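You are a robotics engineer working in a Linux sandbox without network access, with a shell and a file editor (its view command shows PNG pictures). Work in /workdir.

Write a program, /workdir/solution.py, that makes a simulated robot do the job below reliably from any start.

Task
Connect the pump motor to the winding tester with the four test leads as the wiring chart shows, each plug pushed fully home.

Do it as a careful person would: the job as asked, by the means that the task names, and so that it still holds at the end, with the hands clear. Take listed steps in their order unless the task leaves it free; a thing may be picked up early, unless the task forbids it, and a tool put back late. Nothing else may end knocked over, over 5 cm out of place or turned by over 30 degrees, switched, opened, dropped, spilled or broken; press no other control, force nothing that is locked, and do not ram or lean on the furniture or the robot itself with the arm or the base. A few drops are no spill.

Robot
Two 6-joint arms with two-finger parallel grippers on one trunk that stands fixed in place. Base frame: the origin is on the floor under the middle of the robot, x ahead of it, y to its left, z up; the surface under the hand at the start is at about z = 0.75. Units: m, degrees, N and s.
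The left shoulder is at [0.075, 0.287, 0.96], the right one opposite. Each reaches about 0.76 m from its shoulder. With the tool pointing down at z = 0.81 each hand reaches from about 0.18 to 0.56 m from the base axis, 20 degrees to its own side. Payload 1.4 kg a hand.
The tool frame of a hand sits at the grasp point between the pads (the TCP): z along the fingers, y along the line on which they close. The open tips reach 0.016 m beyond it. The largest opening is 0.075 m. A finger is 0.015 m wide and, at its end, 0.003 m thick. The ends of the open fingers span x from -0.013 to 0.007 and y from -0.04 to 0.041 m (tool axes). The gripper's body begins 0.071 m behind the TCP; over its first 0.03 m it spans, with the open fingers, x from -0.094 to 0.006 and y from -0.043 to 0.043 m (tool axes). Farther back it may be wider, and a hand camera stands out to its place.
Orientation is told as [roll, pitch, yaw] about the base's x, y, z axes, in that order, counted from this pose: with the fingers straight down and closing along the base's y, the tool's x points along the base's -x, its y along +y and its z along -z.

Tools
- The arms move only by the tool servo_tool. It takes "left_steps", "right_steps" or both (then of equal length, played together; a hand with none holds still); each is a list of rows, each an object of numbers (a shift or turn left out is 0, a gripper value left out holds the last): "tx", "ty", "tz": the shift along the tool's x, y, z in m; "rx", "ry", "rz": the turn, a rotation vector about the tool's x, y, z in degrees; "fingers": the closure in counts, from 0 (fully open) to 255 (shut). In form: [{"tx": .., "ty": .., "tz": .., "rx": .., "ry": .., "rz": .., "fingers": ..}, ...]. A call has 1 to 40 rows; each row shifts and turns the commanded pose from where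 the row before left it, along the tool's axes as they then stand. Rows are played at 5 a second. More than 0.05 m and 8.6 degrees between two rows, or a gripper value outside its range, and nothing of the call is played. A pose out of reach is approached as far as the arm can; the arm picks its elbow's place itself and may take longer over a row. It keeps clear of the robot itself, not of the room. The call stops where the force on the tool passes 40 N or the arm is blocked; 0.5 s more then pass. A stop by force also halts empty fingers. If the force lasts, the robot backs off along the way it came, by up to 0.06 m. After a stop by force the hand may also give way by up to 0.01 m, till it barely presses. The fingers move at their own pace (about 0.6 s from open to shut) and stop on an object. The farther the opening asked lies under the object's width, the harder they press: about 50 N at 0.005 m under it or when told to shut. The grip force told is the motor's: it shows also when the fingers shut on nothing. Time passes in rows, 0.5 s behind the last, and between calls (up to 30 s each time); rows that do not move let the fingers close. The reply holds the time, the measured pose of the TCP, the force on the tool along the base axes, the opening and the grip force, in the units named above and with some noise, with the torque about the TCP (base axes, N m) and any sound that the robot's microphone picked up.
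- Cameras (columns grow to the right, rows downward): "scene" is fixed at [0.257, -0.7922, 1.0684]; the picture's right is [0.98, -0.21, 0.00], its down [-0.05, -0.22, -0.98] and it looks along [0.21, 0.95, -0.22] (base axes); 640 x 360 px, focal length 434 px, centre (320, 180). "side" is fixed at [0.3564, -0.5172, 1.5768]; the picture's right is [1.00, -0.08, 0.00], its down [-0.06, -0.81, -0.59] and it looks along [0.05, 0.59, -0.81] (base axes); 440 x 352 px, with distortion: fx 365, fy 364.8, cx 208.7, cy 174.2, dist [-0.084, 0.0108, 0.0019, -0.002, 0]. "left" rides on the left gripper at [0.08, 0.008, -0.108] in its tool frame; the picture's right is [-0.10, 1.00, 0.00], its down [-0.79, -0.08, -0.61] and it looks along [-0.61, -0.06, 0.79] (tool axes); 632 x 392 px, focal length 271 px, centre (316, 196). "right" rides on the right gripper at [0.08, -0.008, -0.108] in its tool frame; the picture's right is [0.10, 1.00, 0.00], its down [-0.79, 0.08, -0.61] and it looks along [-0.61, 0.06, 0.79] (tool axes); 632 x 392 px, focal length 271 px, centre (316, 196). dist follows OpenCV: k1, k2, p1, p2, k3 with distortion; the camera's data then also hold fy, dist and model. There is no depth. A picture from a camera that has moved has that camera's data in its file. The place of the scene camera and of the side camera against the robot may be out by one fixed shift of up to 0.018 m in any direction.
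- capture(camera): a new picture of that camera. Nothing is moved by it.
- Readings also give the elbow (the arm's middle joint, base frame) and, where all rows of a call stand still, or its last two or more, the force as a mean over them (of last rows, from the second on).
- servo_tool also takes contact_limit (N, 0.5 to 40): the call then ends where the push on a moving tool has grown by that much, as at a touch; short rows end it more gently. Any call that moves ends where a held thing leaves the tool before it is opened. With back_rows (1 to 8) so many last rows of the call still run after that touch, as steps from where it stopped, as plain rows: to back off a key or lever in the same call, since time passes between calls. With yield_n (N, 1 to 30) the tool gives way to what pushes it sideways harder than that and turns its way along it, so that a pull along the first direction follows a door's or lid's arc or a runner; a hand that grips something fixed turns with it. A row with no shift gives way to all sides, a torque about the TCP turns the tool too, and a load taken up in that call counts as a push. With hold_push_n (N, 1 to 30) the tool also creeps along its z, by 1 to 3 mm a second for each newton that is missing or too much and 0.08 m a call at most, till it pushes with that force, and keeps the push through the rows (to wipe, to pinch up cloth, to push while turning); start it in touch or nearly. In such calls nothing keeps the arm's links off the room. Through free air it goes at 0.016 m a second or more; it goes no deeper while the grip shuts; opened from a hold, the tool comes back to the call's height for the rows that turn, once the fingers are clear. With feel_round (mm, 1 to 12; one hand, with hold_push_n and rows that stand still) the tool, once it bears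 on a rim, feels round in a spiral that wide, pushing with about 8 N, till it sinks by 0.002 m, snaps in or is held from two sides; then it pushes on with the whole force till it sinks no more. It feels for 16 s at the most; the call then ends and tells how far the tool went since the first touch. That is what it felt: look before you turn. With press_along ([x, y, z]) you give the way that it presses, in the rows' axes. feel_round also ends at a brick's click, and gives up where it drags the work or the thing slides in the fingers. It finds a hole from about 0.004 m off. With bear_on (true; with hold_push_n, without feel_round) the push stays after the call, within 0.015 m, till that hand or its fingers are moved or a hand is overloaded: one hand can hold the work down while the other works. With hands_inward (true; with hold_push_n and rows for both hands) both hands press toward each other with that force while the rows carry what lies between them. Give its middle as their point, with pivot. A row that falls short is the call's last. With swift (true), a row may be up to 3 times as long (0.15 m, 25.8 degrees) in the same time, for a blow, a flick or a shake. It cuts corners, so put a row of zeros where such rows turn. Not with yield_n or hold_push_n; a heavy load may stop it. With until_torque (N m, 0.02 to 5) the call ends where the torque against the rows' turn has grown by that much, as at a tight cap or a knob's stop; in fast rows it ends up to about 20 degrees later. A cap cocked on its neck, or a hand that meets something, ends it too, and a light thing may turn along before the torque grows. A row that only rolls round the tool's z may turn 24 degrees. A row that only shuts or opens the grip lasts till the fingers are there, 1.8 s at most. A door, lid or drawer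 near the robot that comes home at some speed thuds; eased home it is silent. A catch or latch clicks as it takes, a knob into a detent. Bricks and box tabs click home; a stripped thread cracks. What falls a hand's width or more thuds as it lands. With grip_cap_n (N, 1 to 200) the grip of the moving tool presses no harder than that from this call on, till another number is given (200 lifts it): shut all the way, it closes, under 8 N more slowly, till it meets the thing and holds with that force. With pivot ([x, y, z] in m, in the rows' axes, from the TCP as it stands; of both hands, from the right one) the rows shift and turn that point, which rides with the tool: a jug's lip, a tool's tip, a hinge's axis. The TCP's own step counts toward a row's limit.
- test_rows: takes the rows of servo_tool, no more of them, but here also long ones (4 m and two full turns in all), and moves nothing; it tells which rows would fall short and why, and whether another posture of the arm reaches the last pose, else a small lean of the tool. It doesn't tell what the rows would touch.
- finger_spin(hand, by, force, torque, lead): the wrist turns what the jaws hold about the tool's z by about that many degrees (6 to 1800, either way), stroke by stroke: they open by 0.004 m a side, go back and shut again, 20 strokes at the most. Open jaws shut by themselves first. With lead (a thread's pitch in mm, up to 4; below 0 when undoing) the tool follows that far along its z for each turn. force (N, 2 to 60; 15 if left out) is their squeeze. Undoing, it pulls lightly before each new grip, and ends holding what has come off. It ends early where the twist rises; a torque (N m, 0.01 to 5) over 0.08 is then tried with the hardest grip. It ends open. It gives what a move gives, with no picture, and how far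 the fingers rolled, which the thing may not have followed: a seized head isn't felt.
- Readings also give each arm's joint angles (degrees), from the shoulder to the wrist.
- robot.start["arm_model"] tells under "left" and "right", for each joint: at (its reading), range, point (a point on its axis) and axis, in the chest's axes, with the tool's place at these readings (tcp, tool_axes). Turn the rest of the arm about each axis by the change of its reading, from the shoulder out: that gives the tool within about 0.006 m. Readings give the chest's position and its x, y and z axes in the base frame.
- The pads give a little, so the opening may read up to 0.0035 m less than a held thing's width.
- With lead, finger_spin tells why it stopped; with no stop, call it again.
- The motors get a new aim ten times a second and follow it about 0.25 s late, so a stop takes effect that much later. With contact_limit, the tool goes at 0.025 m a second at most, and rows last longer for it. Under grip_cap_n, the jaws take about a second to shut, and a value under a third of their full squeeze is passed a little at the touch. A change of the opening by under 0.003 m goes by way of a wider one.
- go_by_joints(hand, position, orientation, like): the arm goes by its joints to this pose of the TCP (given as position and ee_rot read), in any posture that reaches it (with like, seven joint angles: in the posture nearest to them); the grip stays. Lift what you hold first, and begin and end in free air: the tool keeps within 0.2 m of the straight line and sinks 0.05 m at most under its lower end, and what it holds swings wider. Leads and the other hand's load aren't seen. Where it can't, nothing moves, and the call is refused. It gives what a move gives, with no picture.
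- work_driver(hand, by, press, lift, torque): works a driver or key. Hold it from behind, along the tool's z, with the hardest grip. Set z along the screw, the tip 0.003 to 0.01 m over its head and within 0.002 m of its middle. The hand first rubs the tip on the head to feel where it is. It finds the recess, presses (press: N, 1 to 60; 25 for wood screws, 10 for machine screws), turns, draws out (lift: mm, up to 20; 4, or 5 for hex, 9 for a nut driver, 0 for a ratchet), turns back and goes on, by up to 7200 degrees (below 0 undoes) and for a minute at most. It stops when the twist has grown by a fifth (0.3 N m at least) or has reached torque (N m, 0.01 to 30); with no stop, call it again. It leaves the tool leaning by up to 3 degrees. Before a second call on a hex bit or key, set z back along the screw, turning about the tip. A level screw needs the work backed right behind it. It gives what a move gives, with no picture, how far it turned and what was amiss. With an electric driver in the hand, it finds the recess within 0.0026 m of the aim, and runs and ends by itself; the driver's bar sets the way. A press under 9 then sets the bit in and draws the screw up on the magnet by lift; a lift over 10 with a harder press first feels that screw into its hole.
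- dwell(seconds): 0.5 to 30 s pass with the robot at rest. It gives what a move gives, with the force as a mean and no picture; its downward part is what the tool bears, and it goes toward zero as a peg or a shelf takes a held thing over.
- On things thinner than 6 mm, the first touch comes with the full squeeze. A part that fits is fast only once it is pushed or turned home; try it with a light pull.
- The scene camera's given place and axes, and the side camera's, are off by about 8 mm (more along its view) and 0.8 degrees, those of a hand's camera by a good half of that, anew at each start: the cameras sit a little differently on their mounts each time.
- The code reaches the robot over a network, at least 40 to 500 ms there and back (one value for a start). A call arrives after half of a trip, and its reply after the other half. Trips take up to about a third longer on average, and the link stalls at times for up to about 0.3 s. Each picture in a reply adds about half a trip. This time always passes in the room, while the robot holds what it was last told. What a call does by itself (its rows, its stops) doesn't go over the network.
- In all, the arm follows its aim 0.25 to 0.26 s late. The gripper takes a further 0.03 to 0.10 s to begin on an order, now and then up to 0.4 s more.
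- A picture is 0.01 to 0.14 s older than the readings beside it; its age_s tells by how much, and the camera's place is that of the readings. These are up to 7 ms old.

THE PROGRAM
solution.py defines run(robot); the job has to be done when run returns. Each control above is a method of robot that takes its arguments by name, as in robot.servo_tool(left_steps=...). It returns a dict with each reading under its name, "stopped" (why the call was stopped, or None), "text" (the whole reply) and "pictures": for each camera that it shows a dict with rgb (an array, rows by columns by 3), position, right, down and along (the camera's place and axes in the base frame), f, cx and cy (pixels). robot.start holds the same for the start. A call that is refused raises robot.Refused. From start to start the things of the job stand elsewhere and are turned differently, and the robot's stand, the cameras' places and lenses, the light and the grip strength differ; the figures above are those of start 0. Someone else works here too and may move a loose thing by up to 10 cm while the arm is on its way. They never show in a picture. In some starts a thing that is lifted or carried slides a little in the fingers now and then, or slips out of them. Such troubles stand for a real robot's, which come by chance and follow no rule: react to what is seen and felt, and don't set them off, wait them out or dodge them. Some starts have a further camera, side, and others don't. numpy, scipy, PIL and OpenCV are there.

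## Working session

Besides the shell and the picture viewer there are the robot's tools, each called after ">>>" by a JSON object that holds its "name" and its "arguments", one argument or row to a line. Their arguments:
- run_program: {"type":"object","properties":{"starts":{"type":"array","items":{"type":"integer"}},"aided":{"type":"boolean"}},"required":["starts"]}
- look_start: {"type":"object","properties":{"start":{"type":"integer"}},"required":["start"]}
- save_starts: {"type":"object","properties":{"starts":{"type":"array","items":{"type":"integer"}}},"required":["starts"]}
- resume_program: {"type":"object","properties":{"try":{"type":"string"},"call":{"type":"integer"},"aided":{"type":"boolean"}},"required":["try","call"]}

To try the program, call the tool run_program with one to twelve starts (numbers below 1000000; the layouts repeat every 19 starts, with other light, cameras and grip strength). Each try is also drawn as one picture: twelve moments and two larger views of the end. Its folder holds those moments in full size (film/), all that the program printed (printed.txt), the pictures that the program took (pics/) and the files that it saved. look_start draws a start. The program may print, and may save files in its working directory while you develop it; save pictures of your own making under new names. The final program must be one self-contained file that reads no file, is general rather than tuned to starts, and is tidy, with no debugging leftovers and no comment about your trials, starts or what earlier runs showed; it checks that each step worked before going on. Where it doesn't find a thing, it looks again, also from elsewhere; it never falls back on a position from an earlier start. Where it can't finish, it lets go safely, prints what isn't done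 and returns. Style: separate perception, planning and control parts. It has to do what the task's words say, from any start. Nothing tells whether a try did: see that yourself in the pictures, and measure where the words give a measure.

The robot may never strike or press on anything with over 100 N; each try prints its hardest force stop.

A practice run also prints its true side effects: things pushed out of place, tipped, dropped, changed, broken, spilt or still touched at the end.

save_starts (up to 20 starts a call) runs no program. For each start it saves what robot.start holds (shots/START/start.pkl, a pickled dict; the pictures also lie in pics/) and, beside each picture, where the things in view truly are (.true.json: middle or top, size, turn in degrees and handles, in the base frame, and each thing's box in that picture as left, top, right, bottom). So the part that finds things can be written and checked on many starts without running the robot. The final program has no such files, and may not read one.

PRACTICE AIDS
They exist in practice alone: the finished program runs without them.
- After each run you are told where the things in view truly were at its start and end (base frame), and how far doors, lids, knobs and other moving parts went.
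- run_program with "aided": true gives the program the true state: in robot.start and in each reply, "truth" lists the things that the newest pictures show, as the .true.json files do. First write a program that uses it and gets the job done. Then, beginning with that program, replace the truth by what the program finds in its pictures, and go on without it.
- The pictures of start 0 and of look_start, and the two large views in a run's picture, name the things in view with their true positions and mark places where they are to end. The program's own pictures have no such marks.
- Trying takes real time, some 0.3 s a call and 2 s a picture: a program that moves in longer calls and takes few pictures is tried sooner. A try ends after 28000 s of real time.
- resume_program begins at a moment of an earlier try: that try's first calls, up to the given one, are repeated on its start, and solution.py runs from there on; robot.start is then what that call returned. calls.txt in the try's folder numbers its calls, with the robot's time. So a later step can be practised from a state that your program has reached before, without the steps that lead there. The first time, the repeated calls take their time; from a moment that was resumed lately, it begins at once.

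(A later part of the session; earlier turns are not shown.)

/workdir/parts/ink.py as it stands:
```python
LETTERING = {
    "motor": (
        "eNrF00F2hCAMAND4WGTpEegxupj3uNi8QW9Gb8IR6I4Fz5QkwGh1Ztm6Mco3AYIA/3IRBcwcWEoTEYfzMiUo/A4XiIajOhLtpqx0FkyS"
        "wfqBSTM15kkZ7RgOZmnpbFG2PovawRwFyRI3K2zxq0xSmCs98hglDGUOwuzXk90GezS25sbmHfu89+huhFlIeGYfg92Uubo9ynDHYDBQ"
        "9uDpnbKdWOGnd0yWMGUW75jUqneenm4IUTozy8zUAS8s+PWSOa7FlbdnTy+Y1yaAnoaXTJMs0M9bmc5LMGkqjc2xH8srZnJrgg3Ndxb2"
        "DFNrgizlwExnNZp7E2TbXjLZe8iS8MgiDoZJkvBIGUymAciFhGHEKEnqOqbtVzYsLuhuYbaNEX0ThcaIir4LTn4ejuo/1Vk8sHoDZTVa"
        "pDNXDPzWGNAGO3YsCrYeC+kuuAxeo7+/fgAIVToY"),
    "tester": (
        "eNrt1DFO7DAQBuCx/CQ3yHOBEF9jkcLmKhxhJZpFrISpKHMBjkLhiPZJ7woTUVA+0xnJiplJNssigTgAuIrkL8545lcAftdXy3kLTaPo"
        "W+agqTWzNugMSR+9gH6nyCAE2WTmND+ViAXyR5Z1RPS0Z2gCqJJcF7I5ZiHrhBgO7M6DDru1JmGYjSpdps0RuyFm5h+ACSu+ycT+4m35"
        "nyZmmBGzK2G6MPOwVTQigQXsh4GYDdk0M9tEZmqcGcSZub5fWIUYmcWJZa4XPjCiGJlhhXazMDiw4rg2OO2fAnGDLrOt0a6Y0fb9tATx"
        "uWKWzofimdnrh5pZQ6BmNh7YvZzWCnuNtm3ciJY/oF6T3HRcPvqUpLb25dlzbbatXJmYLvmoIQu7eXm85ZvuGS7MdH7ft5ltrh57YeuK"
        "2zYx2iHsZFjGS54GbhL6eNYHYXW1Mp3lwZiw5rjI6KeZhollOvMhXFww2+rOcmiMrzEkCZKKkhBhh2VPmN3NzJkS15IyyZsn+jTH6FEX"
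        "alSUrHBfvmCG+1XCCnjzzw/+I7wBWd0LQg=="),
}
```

View /workdir/viz/a.png

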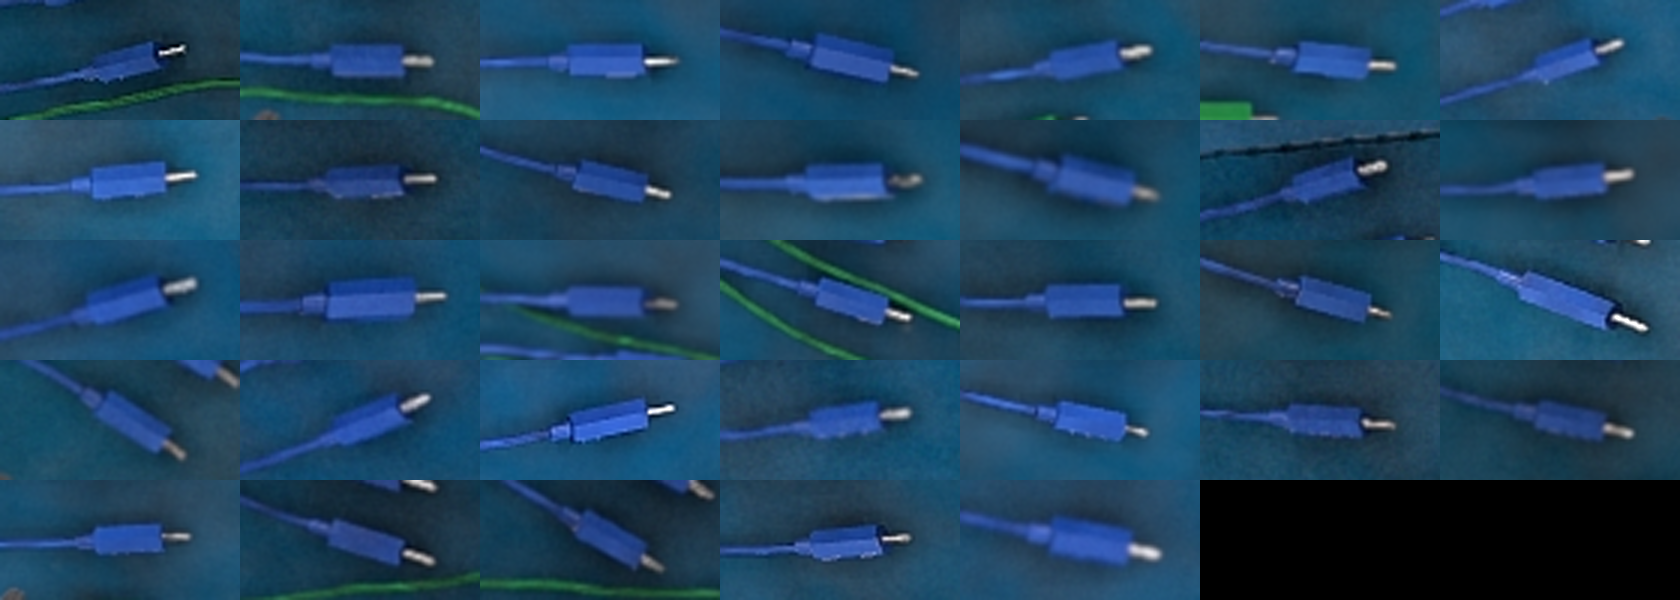

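```bash
cd /workdir; ls -la . parts runs; cat parts/geo.py
```

```text
.:
total 3748
drwxr-xr-x  8 agent agent    4096 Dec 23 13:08 .
drwxr-xr-x 22 root  root     4096 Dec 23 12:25 ..
-rw-r--r--  1 agent agent    2914 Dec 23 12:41 base.py
-rw-r--r--  1 agent agent     984 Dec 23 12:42 e1.py
-rw-r--r--  1 agent agent    1122 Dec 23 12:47 e2.py
-rw-r--r--  1 agent agent    3113 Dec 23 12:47 exp_base.py
-rw-r--r--  1 agent agent     765 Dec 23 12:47 fake.py
-rw-r--r--  1 agent agent 1396965 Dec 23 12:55 ink.pkl
-rw-r--r--  1 agent agent    2891 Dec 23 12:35 kin.py
-rw-r--r--  1 agent agent    1267 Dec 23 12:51 lab.py
-rw-r--r--  1 agent agent     613 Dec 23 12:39 mk.py
-rw-r--r--  1 agent agent     740 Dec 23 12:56 mkink.py
-rw-r--r--  1 agent agent    1134 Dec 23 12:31 mont.py
-rw-r--r--  1 agent agent  582961 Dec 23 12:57 obs.pkl
drwxr-xr-x  2 agent agent    4096 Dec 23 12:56 parts
drwxr-xr-x  2 agent agent    4096 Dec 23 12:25 pics
drwxr-xr-x 10 agent agent    4096 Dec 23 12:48 runs
drwxr-xr-x 21 agent agent    4096 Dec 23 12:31 shots
-rw-r--r--  1 agent agent   10290 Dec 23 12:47 solution.py
drwxr-xr-x  3 agent agent    4096 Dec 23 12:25 start0
-rw-r--r--  1 agent agent     313 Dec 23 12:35 t1.py
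-rw-r--r--  1 agent agent     923 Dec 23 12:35 t2.py
-rw-r--r--  1 agent agent     151 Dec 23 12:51 t3.py
-rw-r--r--  1 agent agent    1026 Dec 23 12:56 t4.py
-rw-r--r--  1 agent agent    2719 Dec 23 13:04 t5.py
-rw-r--r--  1 agent agent    1203 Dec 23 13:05 t6.py
-rw-r--r--  1 agent agent     647 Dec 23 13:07 t7.py
-rw-r--r--  1 agent agent    1147 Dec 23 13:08 t8.py
-rw-r--r--  1 agent agent 1714415 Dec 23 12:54 tm.pkl
-rw-r--r--  1 agent agent    1794 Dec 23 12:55 tm2.py
-rw-r--r--  1 agent agent    4296 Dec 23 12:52 tmpl.py
-rw-r--r--  1 agent agent     399 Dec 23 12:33 tr.py
drwxr-xr-x  2 agent agent    4096 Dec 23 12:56 viz

parts:
total 32
drwxr-xr-x 2 agent agent 4096 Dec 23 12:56 .
drwxr-xr-x 8 agent agent 4096 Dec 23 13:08 ..
-rw-r--r-- 1 agent agent 6055 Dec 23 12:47 geo.py
-rw-r--r-- 1 agent agent 1184 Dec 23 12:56 ink.py
-rw-r--r-- 1 agent agent 9637 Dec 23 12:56 panel.py

runs:
total 40
drwxr-xr-x 10 agent agent 4096 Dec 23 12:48 .
drwxr-xr-x  8 agent agent 4096 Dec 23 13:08 ..
drwxr-xr-x  4 agent agent 4096 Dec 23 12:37 002_start0
drwxr-xr-x  4 agent agent 4096 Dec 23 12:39 003_start0
drwxr-xr-x  4 agent agent 4096 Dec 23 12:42 004_start0
drwxr-xr-x  4 agent agent 4096 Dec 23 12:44 005_start0
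drwxr-xr-x  4 agent agent 4096 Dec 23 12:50 006_start0
drwxr-xr-x  4 agent agent 4096 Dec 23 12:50 006_start22
drwxr-xr-x  4 agent agent 4096 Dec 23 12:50 006_start26
drwxr-xr-x  4 agent agent 4096 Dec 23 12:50 006_start33
import base64
import itertools
import zlib

import cv2
import numpy as np
from scipy import ndimage
from scipy.optimize import least_squares
from scipy.spatial.transform import Rotation

# ======================================================================================
# Geometry
# ======================================================================================

X, Y, Z = np.eye(3)
HANDS = ("left", "right")
SIDE = {"left": 1, "right": -1}
OTHER = {"left": "right", "right": "left"}


def unit(v):
    v = np.asarray(v, float)
    return v / np.linalg.norm(v, axis=-1, keepdims=True)


def turn(axis, degrees):
    """Rotation matrices about an axis; both arguments broadcast."""
    vec = np.asarray(axis, float) * np.radians(np.asarray(degrees, float))[..., None]
    return Rotation.from_rotvec(vec.reshape(-1, 3)).as_matrix().reshape(vec.shape + (3,))


def frame(rot, pos):
    """Homogeneous transforms from rotations and positions; both broadcast."""
    rot, pos = np.asarray(rot, float), np.asarray(pos, float)
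    out = np.zeros(np.broadcast_shapes(rot.shape[:-2], pos.shape[:-1]) + (4, 4))
    out[..., :3, :3], out[..., :3, 3], out[..., 3, 3] = rot, pos, 1.0
    return out


def twist(v):
    """The transform of a shift (m) and a rotation vector (rad), six numbers in all."""
    return frame(Rotation.from_rotvec(v[3:]).as_matrix(), v[:3])


def untwist(pose):
    return np.r_[pose[:3, 3], Rotation.from_matrix(pose[:3, :3]).as_rotvec()]


def inverse(pose):
    rot = np.swapaxes(pose[..., :3, :3], -1, -2)
    return frame(rot, -np.einsum("...ij,...j->...i", rot, pose[..., :3, 3]))


def apply(pose, points):
    return np.asarray(points, float) @ np.swapaxes(pose[..., :3, :3], -1, -2) + (
        pose[:3, 3] if pose.ndim == 2 else pose[..., None, :3, 3])


def shifted(pose, shift):
    return frame(pose[..., :3, :3], pose[..., :3, 3] + shift)


def heading(degrees):
    a = np.radians(degrees)
    return np.stack([np.cos(a), np.sin(a), np.zeros_like(a)], -1)


def azimuth(v):
    return np.degrees(np.arctan2(v[..., 1], v[..., 0]))


def wrap(degrees):
    return (degrees + 180.0) % 360.0 - 180.0


def angle_between(a, b):
    return np.degrees(np.arccos(np.clip(np.sum(unit(a) * unit(b), -1), -1, 1)))


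def hand_rotation(toward, tilt, lean=0.0):
    """Fingers down with the camera on the side `toward` (an azimuth), then the fingers
    tilted that way by `tilt` and leant sideways about that direction by `lean`."""
    return turn(Z, toward) @ turn(X, lean) @ turn(Y, -np.asarray(tilt, float)) @ np.diag([1.0, -1, -1])


def straight_line(start, goal, step, max_turn=8.0):
    """Evenly spaced poses after `start` up to `goal`."""
    spin = Rotation.from_matrix(start[:3, :3].T @ goal[:3, :3]).as_rotvec()
    shift = goal[:3, 3] - start[:3, 3]
    count = int(np.ceil(max(np.linalg.norm(shift) / step, np.degrees(np.linalg.norm(spin)) / max_turn, 1)))
    share = np.arange(1, count + 1)[:, None] / count
    return frame(start[:3, :3] @ Rotation.from_rotvec(share * spin).as_matrix(), start[:3, 3] + share * shift)


class Kinematics:
    """Forward and closed-form inverse kinematics of one arm; joint angles in degrees."""

    JOINTS = [0, 1, 3, 4, 5, 6]
    STRAIGHT_UP = np.array([0.0, 0, 0, 0, 90, 0])

    def __init__(self, model, chest, side):
        self.side = side
        self.at = np.array(model["at"])[self.JOINTS]
        self.low, self.high = np.array(model["range"])[self.JOINTS].T
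        self.points = np.array(model["point"])[self.JOINTS] + chest
        self.axes = unit(np.array(model["axis"])[self.JOINTS])
        self.tool = frame(Rotation.from_matrix(np.array(model["tool_axes"]).T).as_matrix(),
                          np.array(model["tcp"]) + chest)
        tool, p = self.forward(self.STRAIGHT_UP)
        self.shoulder = np.array([p[0, 0], p[0, 1], p[1, 2]])
        self.shoulder_offset = p[1, 0] - p[0, 0]
        self.upper = p[2, 2] - p[1, 2]
        self.fore = np.linalg.norm(p[3] - p[2])
        self.fore_angle = np.arctan2(p[2, 0] - p[3, 0], p[3, 2] - p[2, 2])
        self.wrist = p[4, 2] - p[3, 2]
        self.wrist_in_tool = np.array([p[5, 0] - tool[0, 3], 0.0, p[4, 2] - tool[2, 3]])

    def forward(self, q):
        """The tool's pose and a point on each joint's axis."""
        q = np.asarray(q, float)
        pose, points = np.eye(4), []
        for i, (point, axis) in enumerate(zip(self.points, self.axes)):
            rot = turn(axis, q[..., i] - self.at[i])
            pose = pose @ frame(rot, point - rot @ point)
            points.append(pose[..., :3, :3] @ point + pose[..., :3, 3])
        return pose @ self.tool, np.stack(points, -2)

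    def solve(self, pose):
        """Joint angles for tool poses and their least distance from a limit (negative: out of reach)."""
        d = pose[..., :3, :3] @ self.wrist_in_tool + pose[..., :3, 3] - self.shoulder
        yaw = azimuth(d)
        rot = turn(Z, -yaw) @ pose[..., :3, :3]
        sideways = np.degrees(np.arcsin(np.clip(rot[..., 1, 2], -1, 1)))
        pitch = np.arctan2(rot[..., 0, 2], rot[..., 2, 2])
        rest = turn(X, sideways) @ turn(Y, -np.degrees(pitch)) @ rot
        roll = np.degrees(np.arctan2(rest[..., 1, 0], rest[..., 0, 0]))
        out = np.hypot(d[..., 0], d[..., 1]) - self.shoulder_offset - self.wrist * np.sin(pitch)
        up = d[..., 2] - self.wrist * np.cos(pitch)
        cosine = (out ** 2 + up ** 2 - self.upper ** 2 - self.fore ** 2) / (2 * self.upper * self.fore)
        bend = np.arccos(np.clip(cosine, -1, 1))
        lift = np.arctan2(out, up) - np.arctan2(self.fore * np.sin(bend), self.upper + self.fore * np.cos(bend))
        elbow = bend + self.fore_angle
        q = np.stack([-self.side * yaw, np.degrees(lift), np.degrees(elbow), wrap(np.degrees(pitch - lift - elbow)),
                      90.0 + self.side * sideways, -self.side * roll], -1)
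        margin = np.minimum(q - self.low, self.high - q).min(-1)
        margin = np.minimum(margin, np.degrees(bend) - 15.0)
        return q, np.where(np.abs(cosine) <= 1, margin, -90.0)
```

```bash
cd /workdir; cat parts/panel.py; wc parts/ink.py; cat exp_base.py; cat lab.py
```

```text
def blur(image, sigma):
    return cv2.GaussianBlur(image, (0, 0), sigma).reshape(image.shape)


def grow(mask, radius):
    size = 2 * int(round(radius)) + 1
    return cv2.dilate(mask.astype(np.uint8), cv2.getStructuringElement(cv2.MORPH_ELLIPSE, (size, size))) > 0


def camera_pose(data):
    axes = np.array([data["right"], data["down"], data["along"]], float).T
    return frame(Rotation.from_matrix(axes).as_matrix(), data["position"])


class Picture:
    """A pinhole picture with the best known pose of its camera."""

    def __init__(self, data, pose):
        self.rgb = np.asarray(data["rgb"], np.float32)
        self.pose = pose
        self.f = float(data["f"])
        self.centre = np.array([data["cx"], data["cy"]]) - 0.5
        self.size = np.array(self.rgb.shape[1::-1])
        self.free = np.ones(self.rgb.shape[:2], bool)

    def pixels(self, in_camera):
        return in_camera[..., :2] / np.maximum(in_camera[..., 2:], 1e-3) * self.f + self.centre

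    def project(self, points):
        return self.pixels((np.asarray(points) - self.pose[:3, 3]) @ self.pose[:3, :3])

    def rays(self, pixels):
        """Directions in the camera's frame, of unit depth."""
        flat = (np.asarray(pixels, float) - self.centre) / self.f
        return np.concatenate([flat, np.ones(flat.shape[:-1] + (1,))], -1)

    def on_level(self, pixels, height):
        rays = self.rays(pixels) @ self.pose[:3, :3].T
        return self.pose[:3, 3] + rays * (height - self.pose[2, 3]) / np.minimum(rays[..., 2:], -1e-3)

    def sample(self, image, points):
        uv = self.project(points).astype(np.float32)
        return cv2.remap(image.astype(np.float32), uv[..., 0], uv[..., 1], cv2.INTER_LINEAR)


class Panel:
    """The printed socket plate of a device. Its frame lies in the middle of the row of sockets,
    x away from the robot, y to the left, z up."""

    CELL = 0.0005
    NEAR, FAR, HALF_WIDTH, BORDER = -0.040, 0.022, 0.088, 0.008
    SOCKET_Y = (0.06, 0.02, -0.02, -0.06)

    def __init__(self, name):
        self.name = name
        x = np.arange(self.FAR + self.BORDER - self.CELL / 2, self.NEAR - self.BORDER, -self.CELL)[:, None]
        y = np.arange(self.HALF_WIDTH + self.BORDER - self.CELL / 2, -self.HALF_WIDTH - self.BORDER, -self.CELL)[None]
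        self.from_cells = np.array([[0, -self.CELL, x[0, 0]], [-self.CELL, 0, y[0, 0]], [0, 0, 1]])
        beyond = np.maximum(np.maximum(x - self.FAR, self.NEAR - x), np.abs(y) - self.HALF_WIDTH)
        ink = np.zeros(beyond.shape, np.float32)
        bits = np.unpackbits(np.frombuffer(zlib.decompress(base64.b64decode(LETTERING[name])), np.uint8))
        ink[98:132, 36:348] = bits.reshape(34, 312)
        for socket_y in self.SOCKET_Y:
            ink += 0.7 * np.clip((0.0023 - np.hypot(x, y - socket_y)) / self.CELL + 0.5, 0, 1)
        trusted = beyond < 0.004
        if name == "motor":
            trusted &= x < self.FAR - 0.003
        else:
            trusted &= x > self.NEAR + 0.002
        self.layers = np.dstack([ink, beyond > 0, trusted]).astype(np.float32)

    def search(self, picture, guess, reach, turns):
        """Slides the lettering over the picture, within `reach` of the guessed pose and at the given
        turns from it. Returns the best pose and its correlation."""
        cell = 0.0015
        template = blur(cv2.resize(self.layers[22:-20, 27:-27, 0], None, fx=1 / 3, fy=1 / 3,
                                   interpolation=cv2.INTER_AREA), 0.8)
        middle = self.from_cells @ [26.5 + 1.5 * template.shape[1], 21.5 + 1.5 * template.shape[0], 1]
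        pad = np.ceil(np.asarray(reach) / cell).astype(int)
        rows, cols = template.shape + 2 * pad
        x, y = np.meshgrid((rows - 1) / 2 - np.arange(rows), (cols - 1) / 2 - np.arange(cols), indexing="ij")
        grid = np.dstack([x * cell + middle[0], y * cell + middle[1], np.zeros_like(x)])
        grey = picture.rgb.min(2)
        best = (guess, 0.0)
        for degrees in turns:
            pose = guess @ frame(turn(Z, degrees), np.zeros(3))
            flat = picture.sample(grey, apply(pose, grid))
            paper = cv2.morphologyEx(flat, cv2.MORPH_CLOSE, np.ones((5, 5), np.uint8))
            ink = blur((paper - flat) / (paper + 60.0), 0.6)
            ink[::2, ::2] += 0.02
            score = cv2.matchTemplate(ink, template, cv2.TM_CCOEFF_NORMED)
            at = np.unravel_index(score.argmax(), score.shape)
            if score[at] > best[1]:
                best = (pose @ frame(np.eye(3), np.r_[(pad - at) * cell, 0.0]), float(score[at]))
        return best

    def render(self, picture, in_camera, origin, size):
        """The plate's layers as a window of the picture would show them."""
        centre = (picture.centre - origin) * 2 + 0.5
        lens = np.array([[2 * picture.f, 0, centre[0]], [0, 2 * picture.f, centre[1]], [0, 0, 1]])
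        warp = lens @ in_camera[:3, [0, 1, 3]] @ self.from_cells
        smooth = blur(self.layers, max(0.25 * np.linalg.norm(in_camera[:3, 3]) / picture.f / self.CELL, 0.4))
        fine = cv2.warpPerspective(smooth, warp, tuple(int(n) for n in 2 * size))
        return cv2.resize(fine, tuple(int(n) for n in size), interpolation=cv2.INTER_AREA)

    def align(self, picture, guess):
        """Refines the plate's pose by comparing its rendering with the picture.
        Returns the pose in the camera's frame, its information matrix and the correlation, or None."""
        pose = inverse(picture.pose) @ guess
        outline = np.array([[x, y, 0] for x in (self.NEAR - 0.01, self.FAR + 0.01) for y in (-0.1, 0.1)])
        corners = picture.pixels(apply(pose, outline))
        origin = np.clip(corners.min(0) - 4, 0, picture.size).astype(int)
        end = np.clip(corners.max(0) + 4, 0, picture.size).astype(int)
        if (end - origin).min() < 12:
            return None
        window = np.s_[origin[1]:end[1], origin[0]:end[0]]
        rgb, per_mm = picture.rgb[window], 0.001 * picture.f / np.linalg.norm(pose[:3, 3])
        rays = picture.rays(np.dstack(np.meshgrid(np.arange(origin[0], end[0]), np.arange(origin[1], end[1]))))
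        stroke = np.ones((2 * int(2.5 * per_mm) + 3,) * 2, np.uint8)
        paper = cv2.morphologyEx(blur(rgb.min(2), 0.7), cv2.MORPH_CLOSE, stroke)
        coloured = blur(rgb.min(2), 0.7) < 0.5 * blur(rgb.max(2), 0.7) - 8
        start = pose
        for sigma in (2.5 * per_mm, 2.5 * per_mm, 1.2 * per_mm, 0.7, 0.7):
            layers = self.render(picture, pose, origin, end - origin)
            trusted = (layers[..., 2] > 0.5) & picture.free[window]
            inner = trusted & ~grow(layers[..., 1] > 0.2, sigma + 1.5)
            if inner.sum() < 300:
                return None
            hidden = inner & ((paper < 0.55 * np.percentile(paper[inner], 75)) | coloured)
            use = trusted & ~grow(hidden, 1.5 + 2 * per_mm) & ~(grow(hidden, 2 + 7 * per_mm) & ~inner)
            if (use & inner).sum() < 300:
                return None
            weight = use.astype(np.float32)[..., None]

            def local(image, width):
                return blur(image * weight, width) / (blur(weight, width) + 1e-4)

            wide = 5.0 * per_mm + sigma
            light = local(rgb.mean(2, keepdims=True), wide) + 10.0
            seen = ((local(rgb, sigma) - local(rgb, wide)) / light)[use]
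            for _ in range(3):
                model = blur(self.render(picture, pose, origin, end - origin)[..., :2], 0.7)
                slope_v, slope_u = np.gradient(model, axis=(0, 1))
                flow = self.flow(picture, pose, rays)
                stack = np.concatenate([model[..., None], slope_u[..., None] * flow[..., None, 0, :]
                                        + slope_v[..., None] * flow[..., None, 1, :]], -1)
                stack = stack.reshape(stack.shape[:2] + (14,)).astype(np.float32)
                stack = (local(stack, sigma) - local(stack, wide))[use].reshape(-1, 2, 7).astype(float)
                paints = np.linalg.lstsq(stack[..., 0], seen, rcond=None)[0]
                fitted = stack[..., 0] @ paints
                miss = seen - fitted
                spread = np.zeros(use.shape, np.float32)
                spread[use] = (miss ** 2).mean(1)
                spread = local(spread[..., None], 2.0 * per_mm)[use][:, 0]
                trust = 1.0 / (spread + 2.0 * np.median(spread) + 1e-5)
                jacobian = -np.einsum("nlk,lc->nck", stack[..., 1:], paints)
                weighted = jacobian * trust[:, None, None] / (30.0 * max(sigma, 1.0) ** 2)
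                information = np.einsum("nck,ncj->kj", weighted, jacobian)
                prior = np.diag(1.0 / np.array([0.02, 0.02, 0.02, 0.06, 0.06, 0.06]) ** 2)
                pull = np.einsum("nck,nc->k", weighted, miss) - prior @ untwist(inverse(start) @ pose)
                pose = pose @ twist(np.linalg.solve(information + prior, pull))
        lettered = np.abs(stack[:, 1, 0]) < 0.02
        if lettered.sum() < 100 or stack[lettered, 0, 0].std() < 0.02:
            return None
        match = -np.corrcoef(seen[lettered].mean(1), stack[lettered, 0, 0])[0, 1]
        return pose, information, match

    @staticmethod
    def flow(picture, pose, rays):
        """How the plate's image moves (pixels) at each ray with a small twist of the plate."""
        depth = pose[:3, 3] @ pose[:3, 2] / np.minimum(rays @ pose[:3, 2], -0.02)
        points = (rays * depth[..., None] - pose[:3, 3]) @ pose[:3, :3]
        rows = (np.eye(3)[:2] - rays[..., :2, None] * Z) * (picture.f / depth)[..., None, None] @ pose[:3, :3]
        return np.concatenate([rows, np.cross(points[..., None, :], rows)], -1)
  15   19 1184 parts/ink.py

import time, pickle
np.set_printoptions(precision=4,suppress=True,linewidth=200)
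def read_pose(r,h):
    return frame(Rotation.from_euler('xyz',r[h+'_ee_rot'],degrees=True).as_matrix()@np.diag([-1.,1,-1]),r[h+'_position'])
def cam_pose(p):
    return frame(Rotation.from_matrix(np.array([p['right'],p['down'],p['along']]).T).as_matrix(),p['position'])
class Rob:
    def __init__(s,robot):
        s.r=robot;s.last=robot.start;s.cmd={h:read_pose(s.last,h) for h in HANDS};s.log=[]
        am=robot.start.get('arm_model') or pickle.load(open('/workdir/shots/0/start.pkl','rb'))['arm_model']
        s.kin={h:Kinematics(am[h],np.array(robot.start['chest position']),SIDE[h]) for h in HANDS}
        s.mount={h:inverse(s.cmd[h])@cam_pose(robot.start['pictures'][h]) for h in HANDS if h in robot.start['pictures']}
        s.log.append(('start',None,robot.start,None))
    def path(s,h,T):
        k=s.kin[h]; q0,_=k.solve(s.cmd[h]); q1,m=k.solve(T)
        assert m>0,('unreachable',h,q1)
        n=1
        while True:
            P=k.forward(q0+(q1-q0)*np.linspace(0,1,n+1)[:,None])[0]; P[0]=s.cmd[h]; P[-1]=T
            D=np.array([untwist(inverse(a)@b) for a,b in zip(P,P[1:])])
            if np.linalg.norm(D[:,:3],axis=1).max()<0.04 and np.degrees(np.linalg.norm(D[:,3:],axis=1).max())<8.4: return P[1:]
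            n+=1
    def rows(s,h,P,fingers=None):
        out=[];a=s.cmd[h]
        for b in P:
            d=untwist(inverse(a)@b); d[3:]=np.degrees(d[3:]); a=b
            row=dict(zip(('tx','ty','tz','rx','ry','rz'),map(float,d)))
            if fingers is not None: row['fingers']=fingers
            out.append(row)
        return out
    def go(s,goals,step=None,fingers=None,tag='',**kw):
        st={}
        for h,T in goals.items():
            st[h+'_steps']=s.rows(h,s.path(h,T) if step is None else straight_line(s.cmd[h],T,step),fingers)
        n=max(map(len,st.values()))
        for v in st.values(): v+=[{'tx':0.0}]*(n-len(v))
        t=time.time(); r=s.r.servo_tool(**st,**kw); s.last=r
        for h,T in goals.items():
            M=read_pose(r,h); s.cmd[h]=M if r['stopped'] else T
            print(tag,h,'at',M[:3,3],'err',((M-T)[:3,3]*1000).round(1),'rot',np.degrees(Rotation.from_matrix(M[:3,:3]@T[:3,:3].T).as_rotvec()).round(1),'F',r[h+'_wrist_force'],'gap',r[h+'_finger_gap'],r[h+'_finger_force'],r['stopped'],'clk',r['clock'],'dt',round(time.time()-t,1))
        return r
    def cap(s,c,tag=''):
        r=s.r.capture(camera=c); s.log.append((tag,c,s.last,r)); return r
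    def view(s,h,target,dist,az,el,roll=0,above=18):
        """camera at (dist, az, el) from target; target `above` degrees over the picture's centre"""
        d=heading(az)*np.cos(np.radians(el))+Z*np.sin(np.radians(el))
        al=-d; rt=unit(np.cross(Z,al)); dn=np.cross(al,rt)
        C=np.array([rt,dn,al]).T@turn(Z,roll)@turn(X,-above)
        return frame(C,np.array(target)+dist*d)@inverse(s.mount[h])
    def save(s):
        pickle.dump(s.log,open('log.pkl','wb'))
def plugs(r,col):
    return [(t['centre'],t['yaw'],t['tilt']) for t in r.get('truth',[]) if t['name']==col+' test plug']
import pickle,glob
exec(open('/workdir/parts/geo.py').read()); exec(open('/workdir/exp_base.py').read())
class V:
    def __init__(s,p,last=None,h=None,truth=None):
        s.rgb=p['rgb']; s.T=cam_pose(p); s.K=np.array([[p['f'],0,p['cx']-0.5],[0,p['f'],p['cy']-0.5],[0,0,1]]); s.last=last; s.h=h; s.truth=truth
    def proj(s,P,T=None):
        c=apply(inverse(s.T if T is None else T),P); return c[...,:2]/c[...,2:]*s.K[0,0]+s.K[:2,2]
    def sample(s,P,T=None,img=None):
        uv=s.proj(P,T).astype(np.float32)
        return cv2.remap(s.rgb if img is None else img,uv[...,0],uv[...,1],cv2.INTER_CUBIC)
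def views(run):
    L=pickle.load(open(f'/workdir/runs/{run}/log.pkl','rb'))
    return [V(r['pictures'][c],last,c,r.get('truth')) for tag,c,last,r in L if c in HANDS]
def grid(x0,x1,y0,y1,res,z=0):
    # picture as the robot sees it: up is +x, right is -y
    x,y=np.meshgrid(np.arange(x1-res/2,x0,-res),np.arange(y1-res/2,y0,-res),indexing='ij')
    return np.stack([x,y,np.full_like(x,z)],-1)
def tile(ims,c):
    ims=list(ims)
    while len(ims)%c: ims.append(np.zeros_like(ims[0]))
    return np.vstack([np.hstack(ims[i:i+c]) for i in range(0,len(ims),c)])
def show(im,name='a'): cv2.imwrite(f'/workdir/viz/{name}.png',im[...,::-1] if im.ndim==3 else im)
```

```bash
cd /workdir; cat t5.py; cat t4.py; cat e2.py; cat fake.py; cat mk.py
```

```text
import os,sys; os.environ['OMP_NUM_THREADS']='1'; os.environ['OPENBLAS_NUM_THREADS']='1'
from lab import *
obs=pickle.load(open('obs.pkl','rb'))
def torque(kin,q):
    T,P=kin.forward(q)
    pose=np.eye(4);A=[]
    for i in range(6):
        A.append(pose[:3,:3]@kin.axes[i]); rot=turn(kin.axes[i],q[i]-kin.at[i]); pose=pose@frame(rot,kin.points[i]-rot@kin.points[i])
    masses=[(1,(P[1]+P[2])/2,1.3),(2,(P[2]+P[3])/2,0.9),(3,P[4],0.45),(4,P[5],0.4),(5,apply(T,[-0.04,0,-0.09]),0.6)]
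    return np.array([sum(A[j]@np.cross(c-P[j],-9.81*m*Z) for l,c,m in masses if l>=j) for j in range(6)])
for mode in ('offs','offs+sag','offs+sag+gain'):
  print('==',mode)
  for run in sorted({o[0] for o in obs}):
    st=pickle.load(open(f'runs/{run}/log.pkl','rb'))[0][2]
    kin={h:Kinematics(st['arm_model'][h],np.array(st['chest position']),SIDE[h]) for h in HANDS}
    O=[o for o in obs if o[0]==run and o[8]>0.88]
    pre=[]
    for _,j,h,n,last,T,C,info,m in O:
        R=read_pose(last,h); q=kin[h].solve(R)[0]; pre.append((h,n,q,torque(kin[h],q),inverse(kin[h].forward(q)[0])@T,C,info))
    D0={n:np.mean([untwist(o[5]@o[6]) for o in O if o[3]==n],0) for n in ('motor','tester')}
    sg=np.r_[[1.5]*6,[0.005]*3,[0.01]*3,[0.3,0.3,0.3,1,1,1],[0.02]*6]
    on={'none':np.zeros(24),'mount':np.r_[[0]*6,[1]*6,[0]*12],'offs':np.r_[[1]*12,[0]*12],'offs+sag':np.r_[[1]*18,[0]*6],'offs+sag+gain':np.ones(24)}[mode]
    def res(x,raw=False):
        out=[]
        for h,n,q,tq,M,C,info in pre:
            a=(x[:24] if h=='left' else x[24:48])*sg*on; d=x[48:52] if n=='motor' else x[52:56]
            D=frame(turn(Z,np.degrees(D0[n][5])+d[3]),D0[n][:3]+d[:3]*0.001)
            cam=kin[h].forward(q+a[:6]+a[12:18]*tq+a[18:24]*(q-[25,35,90,40,90,0]))[0]@M@twist(a[6:12])
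            e=untwist(inverse(D)@cam@C)
            out.append(e*[1000,1000,1000,57.3,57.3,57.3] if raw else e/[0.0007,0.0007,0.0007,0.01,0.015,0.005])
        return np.array(out) if raw else np.r_[np.ravel(out),x[:48]]
    x=np.zeros(56); r=res(x); J=np.array([(res(x+1e-3*e)-r)/1e-3 for e in np.eye(56)]).T
    for it in range(8):
        r=res(x); w=1/np.sqrt(1+(r/2)**2) if it>1 else np.ones(len(r)); w[-48:]=1
        x=x-np.linalg.solve(J.T@(J*w[:,None])+1e-6*np.eye(56),J.T@(r*w))
    class s: pass
    s.x=x
    E=res(s.x,True); print(run,len(E),'rms',np.sqrt((E**2).mean(0)).round(2),'max',np.abs(E).max(0).round(1),'z',D0['motor'][2]+s.x[50]/1000,D0['tester'][2]+s.x[54]/1000)
    if mode in('offs','offs+sag'):
        for k in (0,24): a=s.x[k:k+24]*sg*on; print('     ',a[:6].round(1),(a[6:9]*1000).round(1),np.degrees(a[9:12]).round(1),a[12:18].round(2))
        print('      mean by dev',[E[[p[1]==n for p in pre]].mean(0).round(2) for n in D0])
import os; os.environ['OMP_NUM_THREADS']='1'; os.environ['OPENBLAS_NUM_THREADS']='1'
from lab import *
from tmpl import finger_mask
exec(open('parts/ink.py').read()); exec(open('parts/panel.py').read())
P={n:Panel(n) for n in LETTERING}
obs=[]
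for run in ['006_start0','006_start22','006_start26','006_start33']:
    L=pickle.load(open(f'/workdir/runs/{run}/log.pkl','rb')); vs=views(run); t0=time.time(); s=''
    for j,(v,(tag,c,last,r)) in enumerate(zip(vs,L[1:])):
        pic=Picture(r['pictures'][c],v.T); pic.free=finger_mask(v)>0
        for n,p in P.items():
            g=frame(np.eye(3),[0.55,0.17,0.795] if n=='motor' else [0.55,-0.1,0.805])
            D,sc=p.search(pic,g,(0.08,0.17),range(-20,21,4))
            if sc<0.4: s+=f' [{sc:.2f}]'; continue
            a=p.align(pic,D)
            if a is None: s+=f' [{sc:.2f}N]'; continue
            s+=f' {n[0]}{sc:.2f}/{a[2]:.2f}'
            if a[2]>0.7: obs.append((run,j,c,n,last,v.T,*a))
    print(run,time.time()-t0,s)
pickle.dump(obs,open('obs.pkl','wb'))
def run(robot):
    b=Rob(robot)
    rng=np.random.default_rng(1)
    park={h:frame(hand_rotation(180,-10),[0.30,0.33*SIDE[h],1.0]) for h in HANDS}
    b.go({h:frame(hand_rotation(180,-8),[0.42,0.14*SIDE[h],1.0]) for h in HANDS},fingers=0)
    for h in HANDS: b.cap(h,'survey')
    for h in HANDS:
        b.go({OTHER[h]:park[OTHER[h]]})
        V=[]
        while len(V)<N_VIEWS:
            tgt=[0.53,rng.choice([0.14,-0.12]),0.80]
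            T=b.view(h,tgt,rng.uniform(0.15,0.32),rng.uniform(70,290),rng.uniform(35,88),rng.uniform(-90,90),rng.uniform(15,22))
            if b.kin[h].solve(T)[1]<5: continue
            pts=apply(T,[[0,0.05,0.016],[0,-0.05,0.016],[-0.094,0.06,-0.07],[-0.094,-0.06,-0.07],[0.09,0,-0.108],[-0.044,0,-0.17]])
            if pts[:,2].min()<0.885 or pts[:,0].max()>0.60 or (pts[:,1]*SIDE[h]).min()<-0.15: continue
            V.append(T)
        while V:
            q0=b.kin[h].solve(b.cmd[h])[0]
            i=np.argmin([np.abs(b.kin[h].solve(T)[0]-q0).max() for T in V]); T=V.pop(i)
            b.go({h:T}); b.go({h:T}); b.cap(h,'view')
        b.go({h:park[h]})
    b.save()
N_VIEWS=14
import pickle,sys,numpy as np
import solution as S
class Fake:
    def __init__(s):
        s.start=pickle.load(open('shots/0/start.pkl','rb')); s.p={h:S.read_pose(s.start,h) for h in S.HANDS}
    def servo_tool(s,**k):
        r=dict(s.start)
        for h in S.HANDS:
            for row in k.get(h+'_steps',[]):
                v=np.array([row.get(a,0) for a in ('tx','ty','tz','rx','ry','rz')],float); v[3:]=np.radians(v[3:]); s.p[h]=s.p[h]@S.twist(v)
            assert len(k.get(h+'_steps',[]))<=40
            r[h+'_position']=s.p[h][:3,3]; r[h+'_ee_rot']=S.Rotation.from_matrix(s.p[h][:3,:3]@np.diag([-1.,1,-1])).as_euler('xyz',degrees=True)
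        return r
    def capture(s,camera): return {'pictures':{camera:s.start['pictures'][camera]}}
S.run(Fake())
import sys,cv2,numpy as np
# usage: mk.py out cols scale files...
out,c,sc=sys.argv[1],int(sys.argv[2]),float(sys.argv[3])
ims=[]
for f in sys.argv[4:]:
    im=cv2.imread(f); im=cv2.resize(im,(int(632*sc),int(632*sc*im.shape[0]/im.shape[1])),interpolation=cv2.INTER_CUBIC if sc>1 else cv2.INTER_AREA)
    cv2.putText(im,f.split('/')[-1][:-4],(5,18),0,0.55,(0,255,255),1); ims.append(im)
h=max(i.shape[0] for i in ims)
ims=[cv2.copyMakeBorder(i,0,h-i.shape[0],0,0,0) for i in ims]
while len(ims)%c: ims.append(np.zeros_like(ims[0]))
cv2.imwrite(out,np.vstack([np.hstack(ims[i:i+c]) for i in range(0,len(ims),c)]))
```

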